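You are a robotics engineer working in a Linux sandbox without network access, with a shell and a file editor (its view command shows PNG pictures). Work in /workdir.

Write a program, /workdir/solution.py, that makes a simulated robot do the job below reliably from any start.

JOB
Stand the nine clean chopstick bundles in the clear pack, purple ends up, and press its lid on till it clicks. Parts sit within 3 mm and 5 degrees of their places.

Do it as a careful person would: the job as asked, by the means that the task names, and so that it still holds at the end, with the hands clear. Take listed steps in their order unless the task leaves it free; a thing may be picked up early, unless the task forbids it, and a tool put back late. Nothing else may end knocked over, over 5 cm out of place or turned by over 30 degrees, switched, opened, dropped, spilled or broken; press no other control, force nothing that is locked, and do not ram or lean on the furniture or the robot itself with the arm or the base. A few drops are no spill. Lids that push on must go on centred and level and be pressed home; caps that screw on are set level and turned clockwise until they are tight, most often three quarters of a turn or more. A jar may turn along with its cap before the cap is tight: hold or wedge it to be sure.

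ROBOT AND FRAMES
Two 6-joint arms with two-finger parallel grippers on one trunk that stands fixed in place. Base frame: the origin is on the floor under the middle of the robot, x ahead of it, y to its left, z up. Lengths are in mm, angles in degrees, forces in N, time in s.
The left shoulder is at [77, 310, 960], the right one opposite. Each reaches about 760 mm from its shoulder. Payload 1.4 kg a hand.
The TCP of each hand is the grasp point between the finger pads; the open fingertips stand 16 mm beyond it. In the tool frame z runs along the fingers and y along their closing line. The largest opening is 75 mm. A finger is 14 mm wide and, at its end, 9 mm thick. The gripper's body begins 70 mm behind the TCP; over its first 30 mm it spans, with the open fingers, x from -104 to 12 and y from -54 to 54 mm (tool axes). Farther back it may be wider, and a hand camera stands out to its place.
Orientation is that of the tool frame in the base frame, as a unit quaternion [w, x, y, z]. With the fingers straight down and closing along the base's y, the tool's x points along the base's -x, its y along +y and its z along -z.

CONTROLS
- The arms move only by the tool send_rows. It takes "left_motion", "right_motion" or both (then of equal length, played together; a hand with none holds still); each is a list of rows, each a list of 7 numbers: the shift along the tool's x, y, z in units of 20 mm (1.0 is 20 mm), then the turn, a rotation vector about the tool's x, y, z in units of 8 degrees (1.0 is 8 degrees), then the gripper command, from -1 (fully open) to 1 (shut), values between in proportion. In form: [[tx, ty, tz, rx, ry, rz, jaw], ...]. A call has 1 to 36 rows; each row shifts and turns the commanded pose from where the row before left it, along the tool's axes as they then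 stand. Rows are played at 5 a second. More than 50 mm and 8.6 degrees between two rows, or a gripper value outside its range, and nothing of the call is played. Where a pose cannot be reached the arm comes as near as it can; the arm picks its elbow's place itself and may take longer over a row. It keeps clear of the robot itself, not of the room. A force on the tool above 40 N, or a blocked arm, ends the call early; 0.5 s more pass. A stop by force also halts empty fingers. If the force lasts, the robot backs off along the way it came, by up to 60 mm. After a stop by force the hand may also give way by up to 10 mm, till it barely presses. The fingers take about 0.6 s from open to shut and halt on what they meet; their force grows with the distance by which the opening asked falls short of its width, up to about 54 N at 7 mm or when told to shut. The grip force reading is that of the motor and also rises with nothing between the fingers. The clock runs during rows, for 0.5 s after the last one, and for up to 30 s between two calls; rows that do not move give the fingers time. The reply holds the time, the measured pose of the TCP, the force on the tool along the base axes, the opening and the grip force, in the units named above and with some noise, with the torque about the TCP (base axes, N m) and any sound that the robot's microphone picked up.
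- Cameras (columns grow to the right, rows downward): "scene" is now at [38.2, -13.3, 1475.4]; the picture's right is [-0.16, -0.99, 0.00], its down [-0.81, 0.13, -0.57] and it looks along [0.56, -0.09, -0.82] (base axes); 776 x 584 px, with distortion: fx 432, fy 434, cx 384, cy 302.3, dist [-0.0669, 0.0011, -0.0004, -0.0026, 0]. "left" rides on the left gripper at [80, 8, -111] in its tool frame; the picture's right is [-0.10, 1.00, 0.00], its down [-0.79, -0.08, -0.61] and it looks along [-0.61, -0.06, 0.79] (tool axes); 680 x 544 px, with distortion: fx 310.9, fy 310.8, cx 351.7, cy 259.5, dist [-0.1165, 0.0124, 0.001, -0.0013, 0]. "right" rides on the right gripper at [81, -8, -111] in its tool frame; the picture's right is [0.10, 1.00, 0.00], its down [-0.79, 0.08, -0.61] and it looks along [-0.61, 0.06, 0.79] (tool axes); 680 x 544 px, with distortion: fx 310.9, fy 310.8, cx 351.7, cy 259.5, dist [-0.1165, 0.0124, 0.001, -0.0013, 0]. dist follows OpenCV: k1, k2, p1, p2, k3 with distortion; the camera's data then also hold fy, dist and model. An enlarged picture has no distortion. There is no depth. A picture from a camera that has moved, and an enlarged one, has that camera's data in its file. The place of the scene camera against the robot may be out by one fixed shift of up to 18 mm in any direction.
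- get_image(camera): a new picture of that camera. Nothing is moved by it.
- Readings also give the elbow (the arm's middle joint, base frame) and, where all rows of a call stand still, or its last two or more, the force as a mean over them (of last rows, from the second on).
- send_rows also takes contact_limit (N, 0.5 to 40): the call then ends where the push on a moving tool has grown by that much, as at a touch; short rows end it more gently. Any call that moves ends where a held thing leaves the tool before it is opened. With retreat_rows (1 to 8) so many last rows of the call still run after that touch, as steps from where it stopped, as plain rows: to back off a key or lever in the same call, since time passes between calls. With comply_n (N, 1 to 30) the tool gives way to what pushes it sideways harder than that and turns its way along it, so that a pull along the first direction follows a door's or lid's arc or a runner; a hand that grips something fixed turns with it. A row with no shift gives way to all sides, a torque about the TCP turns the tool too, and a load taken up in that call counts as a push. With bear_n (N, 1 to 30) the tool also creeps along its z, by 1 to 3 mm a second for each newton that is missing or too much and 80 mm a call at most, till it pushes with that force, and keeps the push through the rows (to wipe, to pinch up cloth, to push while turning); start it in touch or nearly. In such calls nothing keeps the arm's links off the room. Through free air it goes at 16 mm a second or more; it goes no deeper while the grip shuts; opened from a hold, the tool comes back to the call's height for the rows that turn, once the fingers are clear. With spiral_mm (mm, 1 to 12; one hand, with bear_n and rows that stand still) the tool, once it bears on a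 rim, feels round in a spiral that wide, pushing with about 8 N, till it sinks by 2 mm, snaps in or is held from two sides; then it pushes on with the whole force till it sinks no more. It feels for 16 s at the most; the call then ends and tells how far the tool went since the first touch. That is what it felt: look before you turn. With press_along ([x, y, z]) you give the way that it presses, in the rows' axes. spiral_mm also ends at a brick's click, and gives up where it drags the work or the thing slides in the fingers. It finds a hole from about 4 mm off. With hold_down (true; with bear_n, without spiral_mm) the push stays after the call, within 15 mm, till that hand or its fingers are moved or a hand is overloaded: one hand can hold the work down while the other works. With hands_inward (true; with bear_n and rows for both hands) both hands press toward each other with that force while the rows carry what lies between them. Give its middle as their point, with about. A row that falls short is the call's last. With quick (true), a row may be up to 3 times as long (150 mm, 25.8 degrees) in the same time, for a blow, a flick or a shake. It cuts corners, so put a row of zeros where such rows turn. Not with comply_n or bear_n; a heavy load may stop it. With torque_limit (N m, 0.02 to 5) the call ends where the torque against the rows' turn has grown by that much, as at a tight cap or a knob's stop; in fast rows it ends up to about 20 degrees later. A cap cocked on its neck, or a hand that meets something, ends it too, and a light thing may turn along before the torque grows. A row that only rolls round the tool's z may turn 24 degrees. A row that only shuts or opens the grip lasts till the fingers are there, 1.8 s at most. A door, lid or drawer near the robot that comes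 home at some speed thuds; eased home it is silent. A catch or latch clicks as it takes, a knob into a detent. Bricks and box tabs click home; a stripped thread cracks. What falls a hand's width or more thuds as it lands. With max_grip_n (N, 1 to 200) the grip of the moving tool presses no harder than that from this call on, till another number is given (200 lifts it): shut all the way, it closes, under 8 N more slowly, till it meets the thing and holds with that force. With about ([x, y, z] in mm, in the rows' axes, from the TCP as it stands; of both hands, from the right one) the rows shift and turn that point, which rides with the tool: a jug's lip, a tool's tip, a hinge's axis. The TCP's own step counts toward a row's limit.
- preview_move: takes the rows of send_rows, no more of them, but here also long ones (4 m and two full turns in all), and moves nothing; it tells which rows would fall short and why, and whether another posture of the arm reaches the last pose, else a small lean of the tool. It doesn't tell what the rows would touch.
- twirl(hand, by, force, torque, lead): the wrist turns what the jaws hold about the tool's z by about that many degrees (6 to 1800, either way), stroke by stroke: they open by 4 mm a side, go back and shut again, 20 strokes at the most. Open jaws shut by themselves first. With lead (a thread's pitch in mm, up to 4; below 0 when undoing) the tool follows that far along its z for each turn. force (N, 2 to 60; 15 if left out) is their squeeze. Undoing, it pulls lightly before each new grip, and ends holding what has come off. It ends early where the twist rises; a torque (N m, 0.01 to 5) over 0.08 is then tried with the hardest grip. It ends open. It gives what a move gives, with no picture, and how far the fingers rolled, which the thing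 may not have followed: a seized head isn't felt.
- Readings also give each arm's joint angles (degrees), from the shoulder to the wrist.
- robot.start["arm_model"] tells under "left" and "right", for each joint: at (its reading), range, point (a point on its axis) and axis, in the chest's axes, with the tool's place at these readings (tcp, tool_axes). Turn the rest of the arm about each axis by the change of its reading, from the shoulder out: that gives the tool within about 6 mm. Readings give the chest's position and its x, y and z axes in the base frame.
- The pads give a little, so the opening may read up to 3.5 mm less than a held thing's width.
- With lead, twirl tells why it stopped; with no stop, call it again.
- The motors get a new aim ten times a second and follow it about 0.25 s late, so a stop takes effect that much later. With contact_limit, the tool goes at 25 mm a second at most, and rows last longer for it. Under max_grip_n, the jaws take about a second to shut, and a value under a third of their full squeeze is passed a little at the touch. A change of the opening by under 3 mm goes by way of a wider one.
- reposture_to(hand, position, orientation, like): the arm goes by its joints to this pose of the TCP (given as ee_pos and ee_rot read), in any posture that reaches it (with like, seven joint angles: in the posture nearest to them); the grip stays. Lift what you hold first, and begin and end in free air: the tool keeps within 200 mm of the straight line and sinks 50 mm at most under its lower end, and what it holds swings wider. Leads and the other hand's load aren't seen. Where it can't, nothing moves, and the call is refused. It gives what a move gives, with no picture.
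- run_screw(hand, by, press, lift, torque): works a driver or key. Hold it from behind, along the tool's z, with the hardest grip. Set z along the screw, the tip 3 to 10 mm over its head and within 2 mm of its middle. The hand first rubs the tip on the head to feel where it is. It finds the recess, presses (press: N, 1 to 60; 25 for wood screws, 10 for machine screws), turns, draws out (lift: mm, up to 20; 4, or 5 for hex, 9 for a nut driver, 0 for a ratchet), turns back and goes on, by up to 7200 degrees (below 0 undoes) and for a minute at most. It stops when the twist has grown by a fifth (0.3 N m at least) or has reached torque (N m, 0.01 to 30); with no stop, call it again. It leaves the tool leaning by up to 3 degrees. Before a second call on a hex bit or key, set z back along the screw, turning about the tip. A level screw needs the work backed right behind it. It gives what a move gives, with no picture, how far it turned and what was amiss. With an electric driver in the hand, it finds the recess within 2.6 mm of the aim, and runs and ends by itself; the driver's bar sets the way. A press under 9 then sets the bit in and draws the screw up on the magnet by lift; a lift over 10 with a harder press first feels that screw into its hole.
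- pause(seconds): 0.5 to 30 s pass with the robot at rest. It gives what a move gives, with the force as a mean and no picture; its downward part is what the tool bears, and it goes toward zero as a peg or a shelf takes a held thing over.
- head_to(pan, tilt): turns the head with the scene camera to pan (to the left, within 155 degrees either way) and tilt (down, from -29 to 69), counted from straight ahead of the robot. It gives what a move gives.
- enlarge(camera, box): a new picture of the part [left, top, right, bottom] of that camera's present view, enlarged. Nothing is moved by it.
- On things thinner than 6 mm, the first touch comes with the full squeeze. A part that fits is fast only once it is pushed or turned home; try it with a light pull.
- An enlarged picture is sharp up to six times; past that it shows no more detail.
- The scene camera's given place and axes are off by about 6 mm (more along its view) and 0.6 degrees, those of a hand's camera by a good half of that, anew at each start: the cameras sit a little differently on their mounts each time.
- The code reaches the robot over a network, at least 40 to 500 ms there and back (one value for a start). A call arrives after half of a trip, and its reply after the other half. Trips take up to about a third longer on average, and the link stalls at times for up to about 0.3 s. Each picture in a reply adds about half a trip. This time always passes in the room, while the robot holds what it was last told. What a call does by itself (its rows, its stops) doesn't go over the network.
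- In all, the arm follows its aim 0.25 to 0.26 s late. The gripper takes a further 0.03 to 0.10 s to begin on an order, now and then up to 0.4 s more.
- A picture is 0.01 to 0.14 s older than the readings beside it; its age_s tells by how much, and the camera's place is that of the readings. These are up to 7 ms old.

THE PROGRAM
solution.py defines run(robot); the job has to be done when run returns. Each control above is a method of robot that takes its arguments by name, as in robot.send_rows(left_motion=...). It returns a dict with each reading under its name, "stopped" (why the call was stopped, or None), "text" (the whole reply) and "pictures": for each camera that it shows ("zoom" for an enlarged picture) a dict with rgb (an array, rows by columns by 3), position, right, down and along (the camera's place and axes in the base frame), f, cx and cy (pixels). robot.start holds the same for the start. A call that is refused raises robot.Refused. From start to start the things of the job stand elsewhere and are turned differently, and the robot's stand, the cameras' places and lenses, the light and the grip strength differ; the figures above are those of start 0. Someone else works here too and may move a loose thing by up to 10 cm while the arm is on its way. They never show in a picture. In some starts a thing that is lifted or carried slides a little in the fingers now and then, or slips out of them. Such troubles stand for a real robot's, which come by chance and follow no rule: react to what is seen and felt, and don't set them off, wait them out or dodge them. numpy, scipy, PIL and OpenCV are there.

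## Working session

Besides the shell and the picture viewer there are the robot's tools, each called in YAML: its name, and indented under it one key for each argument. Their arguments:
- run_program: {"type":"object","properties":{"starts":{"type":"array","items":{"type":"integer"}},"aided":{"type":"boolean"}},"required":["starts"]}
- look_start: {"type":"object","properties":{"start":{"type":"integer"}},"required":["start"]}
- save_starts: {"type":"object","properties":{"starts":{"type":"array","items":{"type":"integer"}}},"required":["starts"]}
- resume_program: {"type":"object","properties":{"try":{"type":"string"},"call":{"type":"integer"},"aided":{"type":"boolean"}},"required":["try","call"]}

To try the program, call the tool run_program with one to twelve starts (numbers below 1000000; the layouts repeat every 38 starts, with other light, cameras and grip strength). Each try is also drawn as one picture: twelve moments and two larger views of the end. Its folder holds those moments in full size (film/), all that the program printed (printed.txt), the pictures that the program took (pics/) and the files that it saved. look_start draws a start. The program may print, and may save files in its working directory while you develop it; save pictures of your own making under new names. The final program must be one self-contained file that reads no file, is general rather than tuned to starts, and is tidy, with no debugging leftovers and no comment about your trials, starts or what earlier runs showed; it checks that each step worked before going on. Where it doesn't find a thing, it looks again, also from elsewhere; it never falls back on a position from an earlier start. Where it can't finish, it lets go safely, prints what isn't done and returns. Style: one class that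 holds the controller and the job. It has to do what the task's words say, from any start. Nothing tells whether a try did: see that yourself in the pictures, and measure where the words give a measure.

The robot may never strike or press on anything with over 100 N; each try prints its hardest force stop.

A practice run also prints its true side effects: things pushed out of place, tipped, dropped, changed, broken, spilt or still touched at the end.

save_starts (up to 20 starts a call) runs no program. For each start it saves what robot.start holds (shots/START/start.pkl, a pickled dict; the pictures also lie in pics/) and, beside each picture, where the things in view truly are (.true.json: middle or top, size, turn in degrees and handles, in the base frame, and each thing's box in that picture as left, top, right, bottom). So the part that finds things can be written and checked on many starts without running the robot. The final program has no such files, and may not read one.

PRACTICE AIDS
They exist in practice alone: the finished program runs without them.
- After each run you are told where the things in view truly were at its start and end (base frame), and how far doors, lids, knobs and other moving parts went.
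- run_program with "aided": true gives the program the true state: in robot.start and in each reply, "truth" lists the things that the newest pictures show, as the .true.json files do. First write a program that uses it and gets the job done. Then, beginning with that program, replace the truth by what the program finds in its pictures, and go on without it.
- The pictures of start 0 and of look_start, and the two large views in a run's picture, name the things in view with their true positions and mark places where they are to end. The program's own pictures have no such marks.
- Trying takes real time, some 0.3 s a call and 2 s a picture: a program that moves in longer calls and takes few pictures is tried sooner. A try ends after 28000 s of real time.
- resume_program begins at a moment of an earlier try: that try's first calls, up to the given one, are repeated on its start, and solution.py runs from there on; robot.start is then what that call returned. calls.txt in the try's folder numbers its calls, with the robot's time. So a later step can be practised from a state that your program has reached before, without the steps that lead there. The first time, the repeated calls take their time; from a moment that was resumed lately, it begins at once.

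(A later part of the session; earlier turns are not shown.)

```bash
cd /workdir; cat src/f_pick.py src/g_fill.py
```

```text
    # ------------------------------------------------------------------ picking up and handing over

    def check_place(self, name, share):
        """Forgets a thing whose edges do not show where they should, unless searches keep finding it there."""
        if share < 0.35 and self.setbacks < 3:
            raise RuntimeError('the %s is not where it was' % self.things.pop(name)['kind'])

    def seize(self, side, width, away):
        """Shuts the fingers on something this wide, or else opens them again and backs off."""
        before = self.jaw[side]
        self.grip(side, 0)
        if abs(self.opening[side] - width) > 4.5 or self.opening[side] < EMPTY:
            self.grip(side, 37.5 * (1 - before))
            self.shift(side, away)
            raise RuntimeError('the %s hand missed' % side)

    def attach(self, name, side):
        """Records that a hand has shut on a thing; the pads have centred and squared it."""
        T = inv(self.hand(side)) @ self.where(name)
        axis = np.abs(T[1, :2]).argmax()
        T = pose(axes=Rotation.align_vectors([Y], [T[:3, axis] * np.sign(T[1, axis])])[0].as_matrix()) @ T
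        T[1, 3] = 0
        if name != 'lid' and self.things[name].pop('stray', False) and (self.opening[side] > 24.4) != axis:
            T = T @ pose(axes=turn(Z * 90))
        self.things[name].update(hand=side, pose=T, ready=False, askew=False)
        self.restart(name, [2, 0.5, 2, 0.4, 2, 0.4])

    def rise(self, name):
        """How far a thing has to be lifted to come clear of the table, the pack and what stands in it."""
        points = carry(inv(self.where('pack')), cloud(thing_solids(self.things[name]['kind'], self.where(name))))
        over = points[(np.abs(points[:, :2]) < 48).all(1), 2]
        return max(50, (PACK_FLOOR + 2 * HALF_LENGTH if name == 'lid' else PACK_RIM) + 25 - over.min(initial=999))

    def bundle_grips(self, name):
        """The ways to take a resting bundle, easiest first: hand, its pose in the bundle's frame, way out, twist."""
        T, rise, choices = self.where(name), Z * self.rise(name), []
        leans, twists = np.reshape(np.meshgrid((0, 7, -7, 14, -14, 22, -22), (0, 25, -25, 45, -45)), (2, -1))
        askew = pose(axes=turn(np.outer(twists, X)) @ turn(np.outer(leans, Z)))
        for roll, way, along, tilt in itertools.product(
                (0, 90, 180, 270), (1, -1), range(-100, 101, 20), (0, 10, 20, 28, 36, 44)):
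            face, grip = pose(Z * along, turn(Z * roll)), pose(X * 8, np.c_[way * Z, way * Y, -X] @ turn(Y * -tilt))
            out, grips = (T @ face)[:3, 0], face @ askew @ grip
            for side in SIGN if out[2] > -0.4 and (T @ face @ grip)[2, 3] > TABLE + 55 * (1 - out[2]) else ():
                margins = np.min([joints(side, pose(shift) @ T @ grips)[1] for shift in (out * 0, out * 60, rise)], 0)
                if margins.max() > 4:
                    costs = 8 * self.passes(side, face @ grip) + abs(along) / 10 + tilt / 5 + abs(leans) + abs(twists)
                    costs += 200 / np.maximum(margins, 1) + 4 * self.setbacks * self.random.random(len(grips))
                    choices += [(costs[i], side, grips[i], out, twists[i]) for i in np.flatnonzero(margins > 4)]
        return [choice[1:] for choice in sorted(choices, key=lambda choice: choice[0])]

    def choose_bundle(self):
        """The next bundle, and the easiest way to take it that has room; nothing should lie on it."""
        middle = carry(self.where('pack'), Y * 25 * SIGN[self.filler])
        names = sorted(self.named('bundle'), key=lambda name: abs(self.where(name)[1, 3] - middle[1]))
        loose, grips = self.named('bundle', 'spoilt'), lru_cache(None)(self.bundle_grips)
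        fingers = lru_cache(None)(lambda opening: cloud(hand_solids(pose(), opening)))
        room = lru_cache(None)(lambda side, opening: self.room(side, [OTHER[side], *loose], opening))
        for (wanted, between, width, may_twist), name in itertools.product(PICKING, names):
            T, solids = self.where(name), self.solids(without=[name, *SIGN])
            axis, others = carry(T, grid(0, 0, (-115, 115))), solids[:1]
            others += [solid for other in loose if other != name for solid in thing_solids('bundle', self.where(other))]
            for side, grip, out, twist in grips(name) if clearance(axis + Z * 20, others).min() > between else ():
                tools, opening = pose(np.outer((0, 30, 60), out)) @ T @ grip, width + 0.6 * abs(twist)
                swing = pose(tools[0, :3, 3], turn(out * twist)) @ pose(-tools[0, :3, 3])
                if (not twist or may_twist and clearance(carry(swing, axis), solids).min() > 13 + between) and all(
                        clearance(carry(tool, fingers(opening)), others).min() > between
                        and room(side, opening)(tool) > wanted for tool in tools):
                    return name, side, grip, out, opening
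        raise RuntimeError('no hand reaches a bundle' if names else 'no clean bundle is found')

    def pick(self):
        name, side, grip, out, opening = self.choose_bundle()
        self.grip(side, opening)
        self.travel(side, pose(out * 60) @ self.where(name) @ grip)
        stray = self.things[name].get('stray', False)
        self.doubt(name, [3, 3, 2, 1, 1, 2] if stray else [2, 2, 0, 0, 0, 1])
        shares = self.measure([self.picture(side)], self.resting(), (8, 5, 3, 2), rough=stray)[name]
        self.check_place(name, min(shares.get('sides', 1), shares.get('ends', 1), max(shares.values(), default=1)))
        goal, rise = self.where(name) @ grip, self.rise(name)
        self.straight(side, pose(out * 30) @ goal, 10)
        self.settle(side, pose(out * 26) @ goal)
        self.straight(side, goal, 8)
        self.settle(side, goal, 3, 1)
        self.seize(side, 25, out * 60)
        self.attach(name, side)
        self.shift(side, Z * (rise + 15), 20)

    def next_grips(self, tool, passes):
        """The other hand's grips that lead, in so many passes, to a grip on the purple end for standing the bundle."""
        if passes == 1:
            grips = [pose(Z * 104, np.c_[-Z, np.cross(way, -Z), way] @ turn(Y * self.tilt)) for way in (Y, -Y)]
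        else:
            grips = [pose(Z * along, np.c_[end, np.cross(way, end), way])
                     for along in (0, -30, 25, -60, -90, 42, -104) for end in (Z, -Z) for way in (X, -X, Y, -Y)]
        for grip in grips:
            if (abs(grip[2, 3] - tool[2, 3]) > 55
                    and clearance(cloud(hand_solids(grip, 60)), hand_solids(tool, 26)).min() > 20
                    and (passes == 1 or next(self.next_grips(grip, passes - 1), None) is not None)):
                yield grip

    def passes(self, side, tool):
        """How often a bundle in this grip has to change hands."""
        return 2 if side == self.filler else 1 if list(self.next_grips(tool, 1)) else 3

    def meeting(self, name, grips):
        """A pose low over the table, and one of the grips, at which one hand can take a thing from the other."""
        giver, pack = self.things[name]['hand'], self.where('pack')
        taker, here = OTHER[giver], self.where(name)
        others = self.solids(without=[name, *SIGN]) + [box(pose(), (0, 999), (-999, 999), (0, TABLE + 30))]
        beside = pack @ pose([0, 92 * SIGN[self.filler], 400], pointing(-82 * SIGN[self.filler], self.tilt))
        backed = [[-44, 0, -220], [-85, -25, -140], [-85, 25, -140], [70, 0, -166]]
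        postures = {giver: joints(giver, self.hand(giver))[0], taker: joints(taker, beside)[0]}

        def worth(T, grip):
            tools = {giver: T @ inv(self.held(name)), taker: T @ grip}
            margins = [joints(side, tool @ pose(Z * back))[1] for side, tool in tools.items() for back in (0, -55)]
            left, right = (bones(side, tools[side]) for side in SIGN)
            arms = np.hstack([left, right, *(carry(tool, backed) for tool in tools.values())])
            margins += [(left[:, 8, 1] - right[:, 8, 1] - 170) / 3,
                        (norm(left[:, :9, None] - right[:, None, :9], axis=3).min((1, 2)) - 120) / 3,
                        (clearance(arms, others).min(1) - 60) / 2,
                        (clearance(carry(T, np.linspace(Z * -120, Z * 120, 7)), others).min(1) - 35) / 2]
            way = norm(T[:, :3, 3] - here[:3, 3], axis=1) + norm(T[:, :3, 3] - beside[:3, 3] + Z * 105, axis=1)
            for side in {giver, self.filler}:
                way += norm(joints(side, tools[side])[0] - postures[side], axis=1) * 2
            return np.minimum(np.min(margins, 0), 15) - self.peril(T) - way / 100

        results = []
        for grip in grips:
            places = pack[:3, 3] + self.random.uniform([-40, -240, 120], [120, 240, 450], (2000, 3))
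            poses = pose(places, Rotation.random(2000, random_state=self.random).as_matrix())
            for spread in np.linspace(1.5, 0.2, 12):
                best = poses[worth(poses, grip).argsort()[-8:]]
                changes = nudge(self.random.normal(size=(160, 6)) * [18, 18, 18, 7, 7, 7] * spread)
                poses = np.vstack([best, np.repeat(best, 20, 0) @ changes])
            results.append((worth(best, grip)[-1], best[-1], grip))
        return max(results, key=lambda result: result[0])[1:]

    def find_in_hand(self, name, views):
        """Measures how a held thing sits in the fingers, and searches farther if it seems to have slid."""
        state, cover, results = self.state, self.cover, []
        for spread in (3, 11):
            self.state, self.cover = state.copy(), cover.copy()
            self.doubt(name, [spread, 0, spread, 0, 0.9 * spread, 1.3 + spread / 6])
            shares = self.measure(views, [name], (6, 4, 3, 2), rough=True)[name]
            results.append((np.mean(list(shares.values()) or 1) - spread / 80, self.state, self.cover, shares))
            if results[-1][0] > 0.65:
                break
        value, self.state, self.cover, shares = max(results, key=lambda result: result[0])
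        return shares

    def check_grip(self, name, share):
        """Has a held thing put down if its edges do not show where they should."""
        if share < 0.3:
            self.things[name]['askew'] = True
            raise RuntimeError('the %s is not seen in the hand' % self.things[name]['kind'])

    def hand_over(self, name):
        """Passes a bundle to the other hand."""
        giver = self.things[name]['hand']
        taker = OTHER[giver]
        tool = inv(self.held(name))
        grips = list(itertools.islice(self.next_grips(tool, self.passes(giver, tool)), 8))
        if not grips:
            raise RuntimeError('the other hand finds no grip')
        T, grip = self.meeting(name, grips)
        self.travel(giver, T @ tool)
        zoom = self.picture('scene', carry(self.where(name), grid((-40, 40), (-40, 40), (40, 160))[::7]))
        self.jaw[taker] = -0.6
        self.travel(taker, self.where(name) @ grip @ pose(Z * -55))
        self.check_grip(name, max(self.find_in_hand(name, [self.picture(taker), zoom]).values(), default=1))
        goal = self.where(name) @ grip
        if clearance(cloud(hand_solids(goal, 60)), hand_solids(self.hand(giver), 26)).min() < 4:
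            raise RuntimeError('the bundle has slid in the fingers')
        self.straight(taker, goal, 12)
        self.settle(taker, goal, 3)
        self.seize(taker, 25, goal[:3, 2] * -55)
        self.grip(giver, 55)
        self.attach(name, taker)
        self.things[name]['ready'] = grip[2, 3] > 100
        self.straight(giver, self.hand(giver) @ pose(Z * -55))
        self.park(giver)

    def set_down(self, name, worth=lambda T: 0, fit=lambda T: True):
        """Puts a held thing down at the best place that is free and within reach; if need be on other bundles."""
        side, here = self.things[name]['hand'], self.where(name)
        places = [carry(self.where('pack'), [x, y, 0]) for x in range(-20, 220, 32) for y in range(-270, 271, 30)]
        if name == 'lid':
            poses = [pose(place, turn(Z * heading)) for place in places for heading in range(0, 360, 15)]
        else:
            poses = [pose(Z * up) @ lying(place, heading) @ pose(axes=turn(Z * roll)) for place in places
                     for heading in range(0, 360, 30) for roll in (0, 90, 180, 270) for up in (0, 38)]
        poses, grip, room = np.array(poses), inv(self.held(name)), self.room(side, [OTHER[side]])
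        margins = np.min([joints(side, pose(Z * up) @ poses @ grip)[1] for up in (0, 50)], 0)
        values = np.minimum(margins, 20) - norm(poses[:, :2, 3] - here[:2, 3], axis=1) / 25
        values -= poses[:, 2, 3] + np.maximum(poses[:, 0, 3] - 540, 0) / 8
        values -= np.maximum(carry(self.where('pack'), X * 30)[0] - (poses @ grip)[:, 0, 3], 0) / 4
        choices = [(value + worth(T), T) for value, T in zip(values[margins > 5], poses[margins > 5])]
        for value, T in sorted(choices, key=lambda choice: -choice[0]):
            if all(room(pose(Z * up) @ T @ grip) > 10 + up / 4 for up in (2, 50)) and fit(T):
                bends = self.route(side, pose(Z * 45) @ T @ grip, 60)
                if bends is not None:
                    break
        else:
            raise RuntimeError('there is no room to put the %s down' % self.things[name]['kind'])
        self.travel(side, pose(Z * 45) @ T @ grip, bends)
        self.straight(side, pose(Z * 12) @ T @ grip, 8)
        self.straight(side, pose(Z * -3) @ T @ grip, 4)
        self.grip(side, self.opening[side] + 18)
        self.note_stray(name, self.things[name]['kind'], T)
        self.shift(side, Z * 70)
    # ------------------------------------------------------------------ filling the pack

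    def choose_filler(self):
        """Chooses the hand that best reaches over the pack from its side, and how far its fingers dip."""
        def margin(choice):
            side, tilt = choice
            places = itertools.product((-PITCH, PITCH), (-PITCH * SIGN[side], 95 * SIGN[side]), (265, 390))
            return min(joints(side, self.where('pack') @ pose(place, pointing(-90 * SIGN[side], tilt)))[1]
                       for place in places) + tilt

        self.filler, self.tilt = max(itertools.product(SIGN, (2, 5, 8)), key=margin)

    def upright(self, name, place, swing=0):
        """The tool's pose when its bundle stands with its foot at a place in the pack's frame."""
        side = SIGN[self.filler]
        facing = turn(Z * (180 * (self.held(name)[2, 1] * side > 0) + swing * side))
        return self.where('pack') @ pose(place + Z * HALF_LENGTH, facing) @ inv(self.held(name))

    def foot(self, name):
        """Where a bundle's white end is, in the pack's frame."""
        return carry(inv(self.where('pack')) @ self.where(name), Z * -HALF_LENGTH)

    def steer(self, name, place, sink):
        """Moves a held bundle's foot toward a place over the pack, and down."""
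        self.shift(self.filler, self.where('pack')[:3, :3] @ [*0.8 * (place - self.foot(name)[:2]), -sink], 3)

    def next_cell(self):
        """The rows are filled from the back, each from the side away from the filling hand."""
        row, column = divmod(len(self.named('standing')), 3)
        return PITCH * np.array([1 - row, (column - 1) * SIGN[self.filler]])

    def expect_in_cell(self):
        name = 'cell %d' % len(self.named('standing'))
        self.note(name, 'bundle', self.where('pack') @ pose([*self.next_cell(), PACK_FLOOR + HALF_LENGTH]))
        return name

    def count_cell(self):
        """Counts the next cell as filled if it shows a purple end at the height of a standing bundle."""
        name = self.expect_in_cell()
        T = self.where(name)
        view = self.picture('scene', carry(T, [[-30, -30, 20], [30, 30, 140]]))
        faces = [project(view, self.eye(view), carry(T, grid(-12, (-8, 8), span))) for span in ((85, 100), (56, 70))]
        band, body = (np.nanmean(sample(view['purple'], pixels)) for pixels in faces)
        if band > 0.2 and band > 2 * body:
            self.things[name]['kind'] = 'standing'
        else:
            del self.things[name]
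        return name in self.things

    def stand(self, name):
        """Stands the bundle that the filling hand holds in the next cell."""
        side, cell = self.filler, self.next_cell()
        free = np.array([-1, SIGN[side]])
        beside = np.array([PITCH - 6, 92 * SIGN[side], PACK_RIM + 26])
        abreast = beside + X * (cell[0] - PITCH)
        self.travel(side, self.upright(name, beside, 8))
        for offset in [(0, 0), (0, 0), (0, 3), (3, 0), (0, -3), (-3, 0), (3, 4), (-3, -4), (-3, 4), (3, -4)]:
            zoom = self.picture('scene', carry(self.where(name), [Z * -180, Z * 140]))
            shares = self.find_in_hand(name, [self.picture(side), zoom])
            self.check_grip(name, max(shares.get('body', 0), shares.get('cuff', 0)))
            place = cell + free * offset
            if self.foot(name)[0] > abreast[0] + 20:
                self.straight(side, self.upright(name, abreast, 8), 15)
            self.straight(side, self.upright(name, [*cell + 5 * free, PACK_RIM + 26]), 12)
            for _ in range(12):
                height = self.foot(name)[2]
                if height < DIVIDER_TOP + 8:
                    break
                self.steer(name, place - 2.5 * np.sign(cell) * (height > PACK_RIM - 2), 5)
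            self.steer(name, place, 26)
            if self.foot(name)[2] < DIVIDER_TOP - 7:
                self.straight(side, self.upright(name, [*cell, 62]), 8)
                if self.foot(name)[2] < 85:
                    break
            self.shift(side, Z * (PACK_RIM + 55 - self.foot(name)[2]))
            self.straight(side, self.upright(name, abreast, 8), 12)
        else:
            raise RuntimeError('the bundle does not go into its cell')
        self.steer(name, cell, self.foot(name)[2] - 46)
        self.grip(side, 45)
        del self.things[name]
        self.straight(side, pose(Z * 40) @ self.hand(side) @ pose(Z * -30))
        self.expect_in_cell()
        self.park(side)
        if not self.count_cell():
            raise RuntimeError('the bundle does not stand in its cell')
        self.setbacks = 0

    def fill(self):
        """Takes the next step with the next bundle."""
        held = self.held_by(*SIGN)
        if not held:
            self.pick()
        elif self.held_by(self.filler) and self.things[held[0]]['ready']:
            self.stand(held[0])
        else:
            self.hand_over(held[0])
```

```bash
cd /workdir; cat src/h_lid.py src/i_work.py
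```

```text
    # ------------------------------------------------------------------ closing the pack

    def over_pack(self, height, aside=0):
        """The lid's pose at a height over the pack, its tab across the rows and its x away from the filling hand."""
        side = SIGN[self.filler]
        return self.where('pack') @ pose([0.6 * aside, aside * side, height], turn(Z * (aside / 5 - 90) * side))

    def closing_dips(self):
        """How far the fingers that hold the tab may dip, if they are to put the lid on."""
        return [dip for dip in (2, 8, 15, 25, 35) if all(
            joints(self.filler, self.over_pack(*place) @ tab_grip(0, dip))[1] > 6
            for place in ((LID_SEAT - 15, 0), (280, 0), (280, 125)))] or [2]

    def lid_grips(self):
        """The ways to take the lid, best first, as (hand, its pose in the lid's frame, way out, opening, closes)."""
        T, rise, dips, choices = self.where('lid'), Z * self.rise('lid'), self.closing_dips(), []
        for side, heading, dip, twist in itertools.product(
                SIGN, (0, 90, 180, 270), (2, 8, 15, 25, 35, 50, 65, 80), (0, 10, -10, 20, -20, 30, -30)):
            by_ends, grip = heading % 180 > 0, tab_grip(heading + twist, dip)
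            closing = (T @ grip)[:3, 1]
            out = unit(np.cross(np.cross(closing, Z + 0.3 * T[:3, 2]), closing))
            margin = joints(side, pose([out * 0, out * 50, rise]) @ T @ grip)[1].min()
            if margin > 4 and not (by_ends and abs(twist) > 10):
                closes = side == self.filler and not by_ends and dip in dips
                cost = 60 * (not closes) + 20 * by_ends + abs(twist) + 150 / margin + abs(dip - 12) / 5
                cost += 4 * self.setbacks * self.random.random()
                choices.append((cost, side, grip, out, 75 if by_ends else 36 + abs(twist), closes))
        return [choice[1:] for choice in sorted(choices, key=lambda choice: choice[0])]

    def lid_grip(self):
        """The best of those ways that has room."""
        T, choices = self.where('lid'), self.lid_grips()
        rooms = {(side, opening): self.room(side, ['lid', OTHER[side]], opening)
                 for side, opening in {(choice[0], choice[3]) for choice in choices}}
        for wanted, (side, grip, out, opening, closes) in itertools.product((18, 8, 3), choices):
            if all(rooms[side, opening](pose(out * back) @ T @ grip) > wanted for back in (0, 50)):
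                return side, grip, out, opening, closes
        raise RuntimeError('no hand reaches the lid')

    def look_at_lid(self):
        """Measures the resting lid from the side with a hand's camera."""
        target = carry(self.where('lid'), Z * 85)
        for side in (self.filler, OTHER[self.filler]):
            if self.visit(side, target, (-60, -50, -70, -35), (30, 40, 50), (330, 380, 280)):
                self.doubt('lid', [3, 3, 0, 0, 0, 2])
                shares = self.measure([self.picture(side)], ['lid'], rough=True)['lid']
                return self.check_place('lid', np.mean(list(shares.values()) or 1))

    def pick_lid(self):
        self.look_at_lid()
        side, grip, out, opening, closes = self.lid_grip()
        self.park(OTHER[side])
        self.grip(side, opening)
        self.travel(side, pose(out * 50) @ self.where('lid') @ grip)
        self.doubt('lid', [2, 2, 2, 0, 0, 1])
        shares = self.measure([self.picture(side)], ['lid'], rough=True)['lid']
        self.check_place('lid', max(shares.values(), default=1))
        goal, rise = self.where('lid') @ grip, self.rise('lid')
        for back, step in ((32, 6), (12, 4), (0, 3)):
            self.straight(side, pose(out * back) @ goal, step)
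        self.settle(side, goal, 3, 1)
        self.seize(side, 2 * TAB[0] if opening == 75 else 2 * TAB[1], out * 50)
        self.attach('lid', side)
        self.things['lid']['ready'] = closes
        self.shift(side, Z * (rise + 15))

    def move_lid(self):
        """Stands the lid where the filling hand can take it for closing."""
        dips, side = self.closing_dips(), self.filler
        room = self.room(side, ['lid', *SIGN], 60)
        twists = np.tile([0, 15, -15, 28, -28], 2 * len(dips[:2]))
        grips = np.array([tab_grip(heading + twist, dip) for heading in (0, 180) for dip in dips[:2]
                          for twist in twists[:5]])

        def worth(T):
            return 2 * np.max(np.minimum(20, joints(side, T @ grips)[1] - 6) - abs(twists) / 5)

        def fit(T):
            return any(room(tool) > 18 for tool in (T @ grips)[joints(side, T @ grips)[1] > 6])

        self.set_down('lid', worth, fit)
        self.park(OTHER[side])

    def lid_over_pack(self):
        """Where the middle of the lid's rim is, in the pack's frame."""
        return (inv(self.where('pack')) @ self.where('lid'))[:3, 3]

    def lid_view(self):
        corners = list(itertools.product((-62, 62), (-62, 62), (-12, 175)))
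        return self.picture('scene', carry(self.where('lid'), corners))

    def lid_tool(self, height, aside=0):
        """The filling hand's pose when its lid is at a place over the pack."""
        flip = turn(Z * 180 * (self.held('lid')[2, 0] < 0))
        return self.over_pack(height, aside) @ pose(axes=flip) @ inv(self.held('lid'))

    def sink_lid(self, height, offset):
        """Lowers the lid's rim, upright and over a place, to a height or onto what stops it. Gives where it got."""
        side, lowest = self.filler, np.inf
        while True:
            rim = self.lid_over_pack()[2]
            if rim < lowest - 3:
                lowest, idle, free = rim, 0, self.command[side]
            if rim < height:
                return rim
            if idle >= 20:
                self.glide(side, free, 10)
                return rim
            sink = 20 if PACK_RIM + 45 < rim < 240 and not idle else 5
            lid, aimed = self.where('lid'), pose([*offset, 0]) @ self.lid_tool(rim) @ self.held('lid')
            goal = pose(Z * -sink) @ lid @ nudge(gap(lid, aimed) * ([0.8] * 3 + [0.4] * 3))
            self.straight(side, goal @ inv(self.held('lid')), 3)
            idle += sink

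    def learn_rim(self, height):
        """Corrects the state by the height at which the held lid's rim is felt to be."""
        self.doubt(self.filler + ' play', [2.5] * 3 + [0] * 3)
        T, slopes = self.linearise(lambda: self.where('lid'), ['lid', self.filler, self.filler + ' play'])
        row = np.r_[Z, np.cross(T[:3, 3], Z)] @ slopes
        gain = self.cover @ row / (row @ self.cover @ row + 0.5)
        self.state += gain * height
        self.cover -= np.outer(gain, row @ self.cover)

    def put_lid_on(self):
        """Slides the held lid over the bundles and onto the pack's neck, and lets go of it."""
        side = self.filler
        for offset in [(0, 0), (0, 0), (0, 0), (-2, 0), (2, 0), (0, -2), (0, 2), (-3, -3), (3, 3), (3, -3), (-3, 3)]:
            rim = self.lid_over_pack()
            if norm(rim[:2]) > 25 or rim[2] > 220:
                self.travel(side, self.lid_tool(285, 125))
                shares = self.find_in_hand('lid', [self.picture(side), self.lid_view()])
                self.check_grip('lid', shares.get('near rim', 0) - 0.15)
                self.straight(side, self.lid_tool(285), 12)
            if self.sink_lid(PACK_RIM + 18, offset) > PACK_RIM + 18:
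                self.shift(side, Z * (305 - self.lid_over_pack()[2]), 6)
                continue
            self.doubt('lid', [1.5, 0.5, 1.5, 0.5, 1.5, 0.5])
            self.measure([self.lid_view()], ['lid'])
            rim = self.sink_lid(LID_SEAT + 2, offset)
            if rim < PACK_RIM - 10:
                break
            self.learn_rim(PACK_RIM - rim)
            self.shift(side, Z * 40, 6)
        else:
            raise RuntimeError('the lid does not go onto the pack')
        self.grip(side, 34)
        self.note('lid', 'lid', self.over_pack(LID_SEAT + 2), (0.7, 0.7, 3, 1, 1, 1))
        self.straight(side, pose(Z * 50) @ self.hand(side) @ pose(Z * -20))
        self.park(side)

    def pressing_pose(self):
        """A hand, its steep pose with the fingertips on the lid on both sides of the tab, and its opening."""
        top, choices = self.over_pack(LID_SEAT + LID_HEIGHT), []
        for side, heading, twist, dip in itertools.product(SIGN, (0, 180), range(-40, 41, 10), range(35, 91, 5)):
            T = top @ pose(axes=pointing(heading + twist, dip)) @ pose(Z * -16)
            margin = joints(side, pose([Z * -40, Z * 50]) @ T)[1].min()
            if margin > 4:
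                value = min(margin, 12) + dip - abs(twist) / 3 + 3 * self.setbacks * self.random.random()
                choices.append((value, side, T, max(34, 18 + 0.9 * abs(twist))))
        if not choices:
            raise RuntimeError('no hand reaches over the lid')
        return max(choices, key=lambda choice: choice[0])[1:]

    def press_lid(self):
        """Presses the lid home, step by step harder till it clicks."""
        side, T, opening = self.pressing_pose()
        self.grip(side, opening)
        self.travel(side, pose(Z * 50) @ T)
        self.settle(side, pose(Z * 45) @ T, 2)
        self.straight(side, pose(Z * 8) @ T, 6)
        self.settle(side, pose(Z * 6) @ T, 2, 2)
        above, idle = self.command[side], np.array(self.reply[side + '_wrist_force'])
        for _ in range(36):
            push = self.reply[side + '_wrist_force'] - idle
            if self.reply['stopped'] or push[2] > (14 if self.clicked else 32):
                break
            error = (T - self.hand(side))[:2, 3]
            self.shift(side, [*0.5 * error + 0.3 * push[:2] * (push[2] > 5), -5], 3, may_stop=True)
        self.glide(side, above, 8)
        self.shift(side, Z * 55)
        self.park(side)
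        shares = self.measure([self.lid_view()], ['lid'])['lid']
        self.closed = self.clicked and shares.get('near rim', 0) > 0.5 and self.lid_over_pack()[2] < LID_SEAT + 5
        if not self.closed:
            raise RuntimeError('the lid is not home')

    def find_lid_on_pack(self):
        """Looks for a lid that is nowhere else on the pack, where its rim is hard to tell from the label."""
        self.note('lid', 'lid', self.over_pack(LID_SEAT + 10), (1.5, 1.5, 10, 1.5, 1.5, 1.5))
        shares = self.measure([self.lid_view()], ['lid'], rough=True)['lid']
        if shares.get('near rim', 0) < 0.5 or shares.get('tab', 0) < 0.25:
            del self.things['lid']
            raise RuntimeError('the lid is not found')

    def close(self):
        """Takes the next step with the lid."""
        if 'lid' not in self.things:
            self.find_lid_on_pack()
        rim = self.lid_over_pack()
        if self.things['lid']['hand']:
            self.put_lid_on() if self.things['lid']['ready'] else self.move_lid()
        elif norm(rim[:2]) < 12 and rim[2] < PACK_RIM - 8:
            self.press_lid()
        else:
            self.clicked = False
            self.pick_lid()

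    # ------------------------------------------------------------------ the whole job

    def prepare(self):
        """Clears the scene camera's view, finds the things and learns how far off the arms read."""
        for side in SIGN:
            self.play(side, sweep(side, [joints(side, T)[0] for T in (self.command[side], self.parking(side))]))
        self.find_pack()
        self.find_bundles()
        self.choose_filler()
        self.survey()

    def clear_hands(self, keep_load):
        """Takes the hands away from what they were at, and puts down what they hold unless they are to keep it."""
        self.searching = False
        for side in sorted(SIGN, key=lambda side: len(self.held_by(side))):
            self.relax(side)
            for name in self.held_by(side):
                if self.room(side)(self.hand(side)) < 15:
                    self.shift(side, Z * self.rise(name), may_stop=True)
                if not keep_load or self.things[name]['askew']:
                    self.set_down(name)
            if not self.held_by(side):
                self.grip(side, max(self.opening[side], 38))
                if self.room(side)(self.hand(side)) < 25:
                    self.straight(side, pose(Z * 30) @ self.hand(side) @ pose(Z * -35), 15, may_stop=True)
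                self.park(side)

    def recover(self):
        """After a setback: clears the hands and, if they are empty, looks afresh."""
        self.clear_hands(keep_load=self.setbacks % 3)
        if not self.held_by(*SIGN):
            if len(self.named('standing')) < 9:
                self.count_cell()
            self.survey()

    def attempt(self, step):
        """Takes a step, and tells whether it went without a setback."""
        try:
            step()
        except (RuntimeError, ValueError, LookupError, self.robot.Refused) as trouble:
            print('Setback: %s.' % trouble)
            self.setbacks += 1
            return False
        return True

    def work(self):
        """Does the job step by step, and recovers from setbacks as long as it makes headway."""
        smooth = True
        while not self.closed and self.setbacks < PATIENCE:
            if 'pack' not in self.things:
                smooth = self.attempt(self.prepare)
            elif not smooth:
                smooth = self.attempt(self.recover)
            else:
                smooth = self.attempt(self.fill if len(self.named('standing')) < 9 else self.close)
        if self.closed:
            print('Done: nine bundles stand in the pack and the lid has clicked home.')
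        else:
            any(self.attempt(partial(self.clear_hands, keep_load=False)) for _ in range(3))
            print('Not done: %d of nine bundles stand in the pack, and the lid is not home.'
                  % len(self.named('standing')))


def run(robot):
    Packer(robot).work()
```

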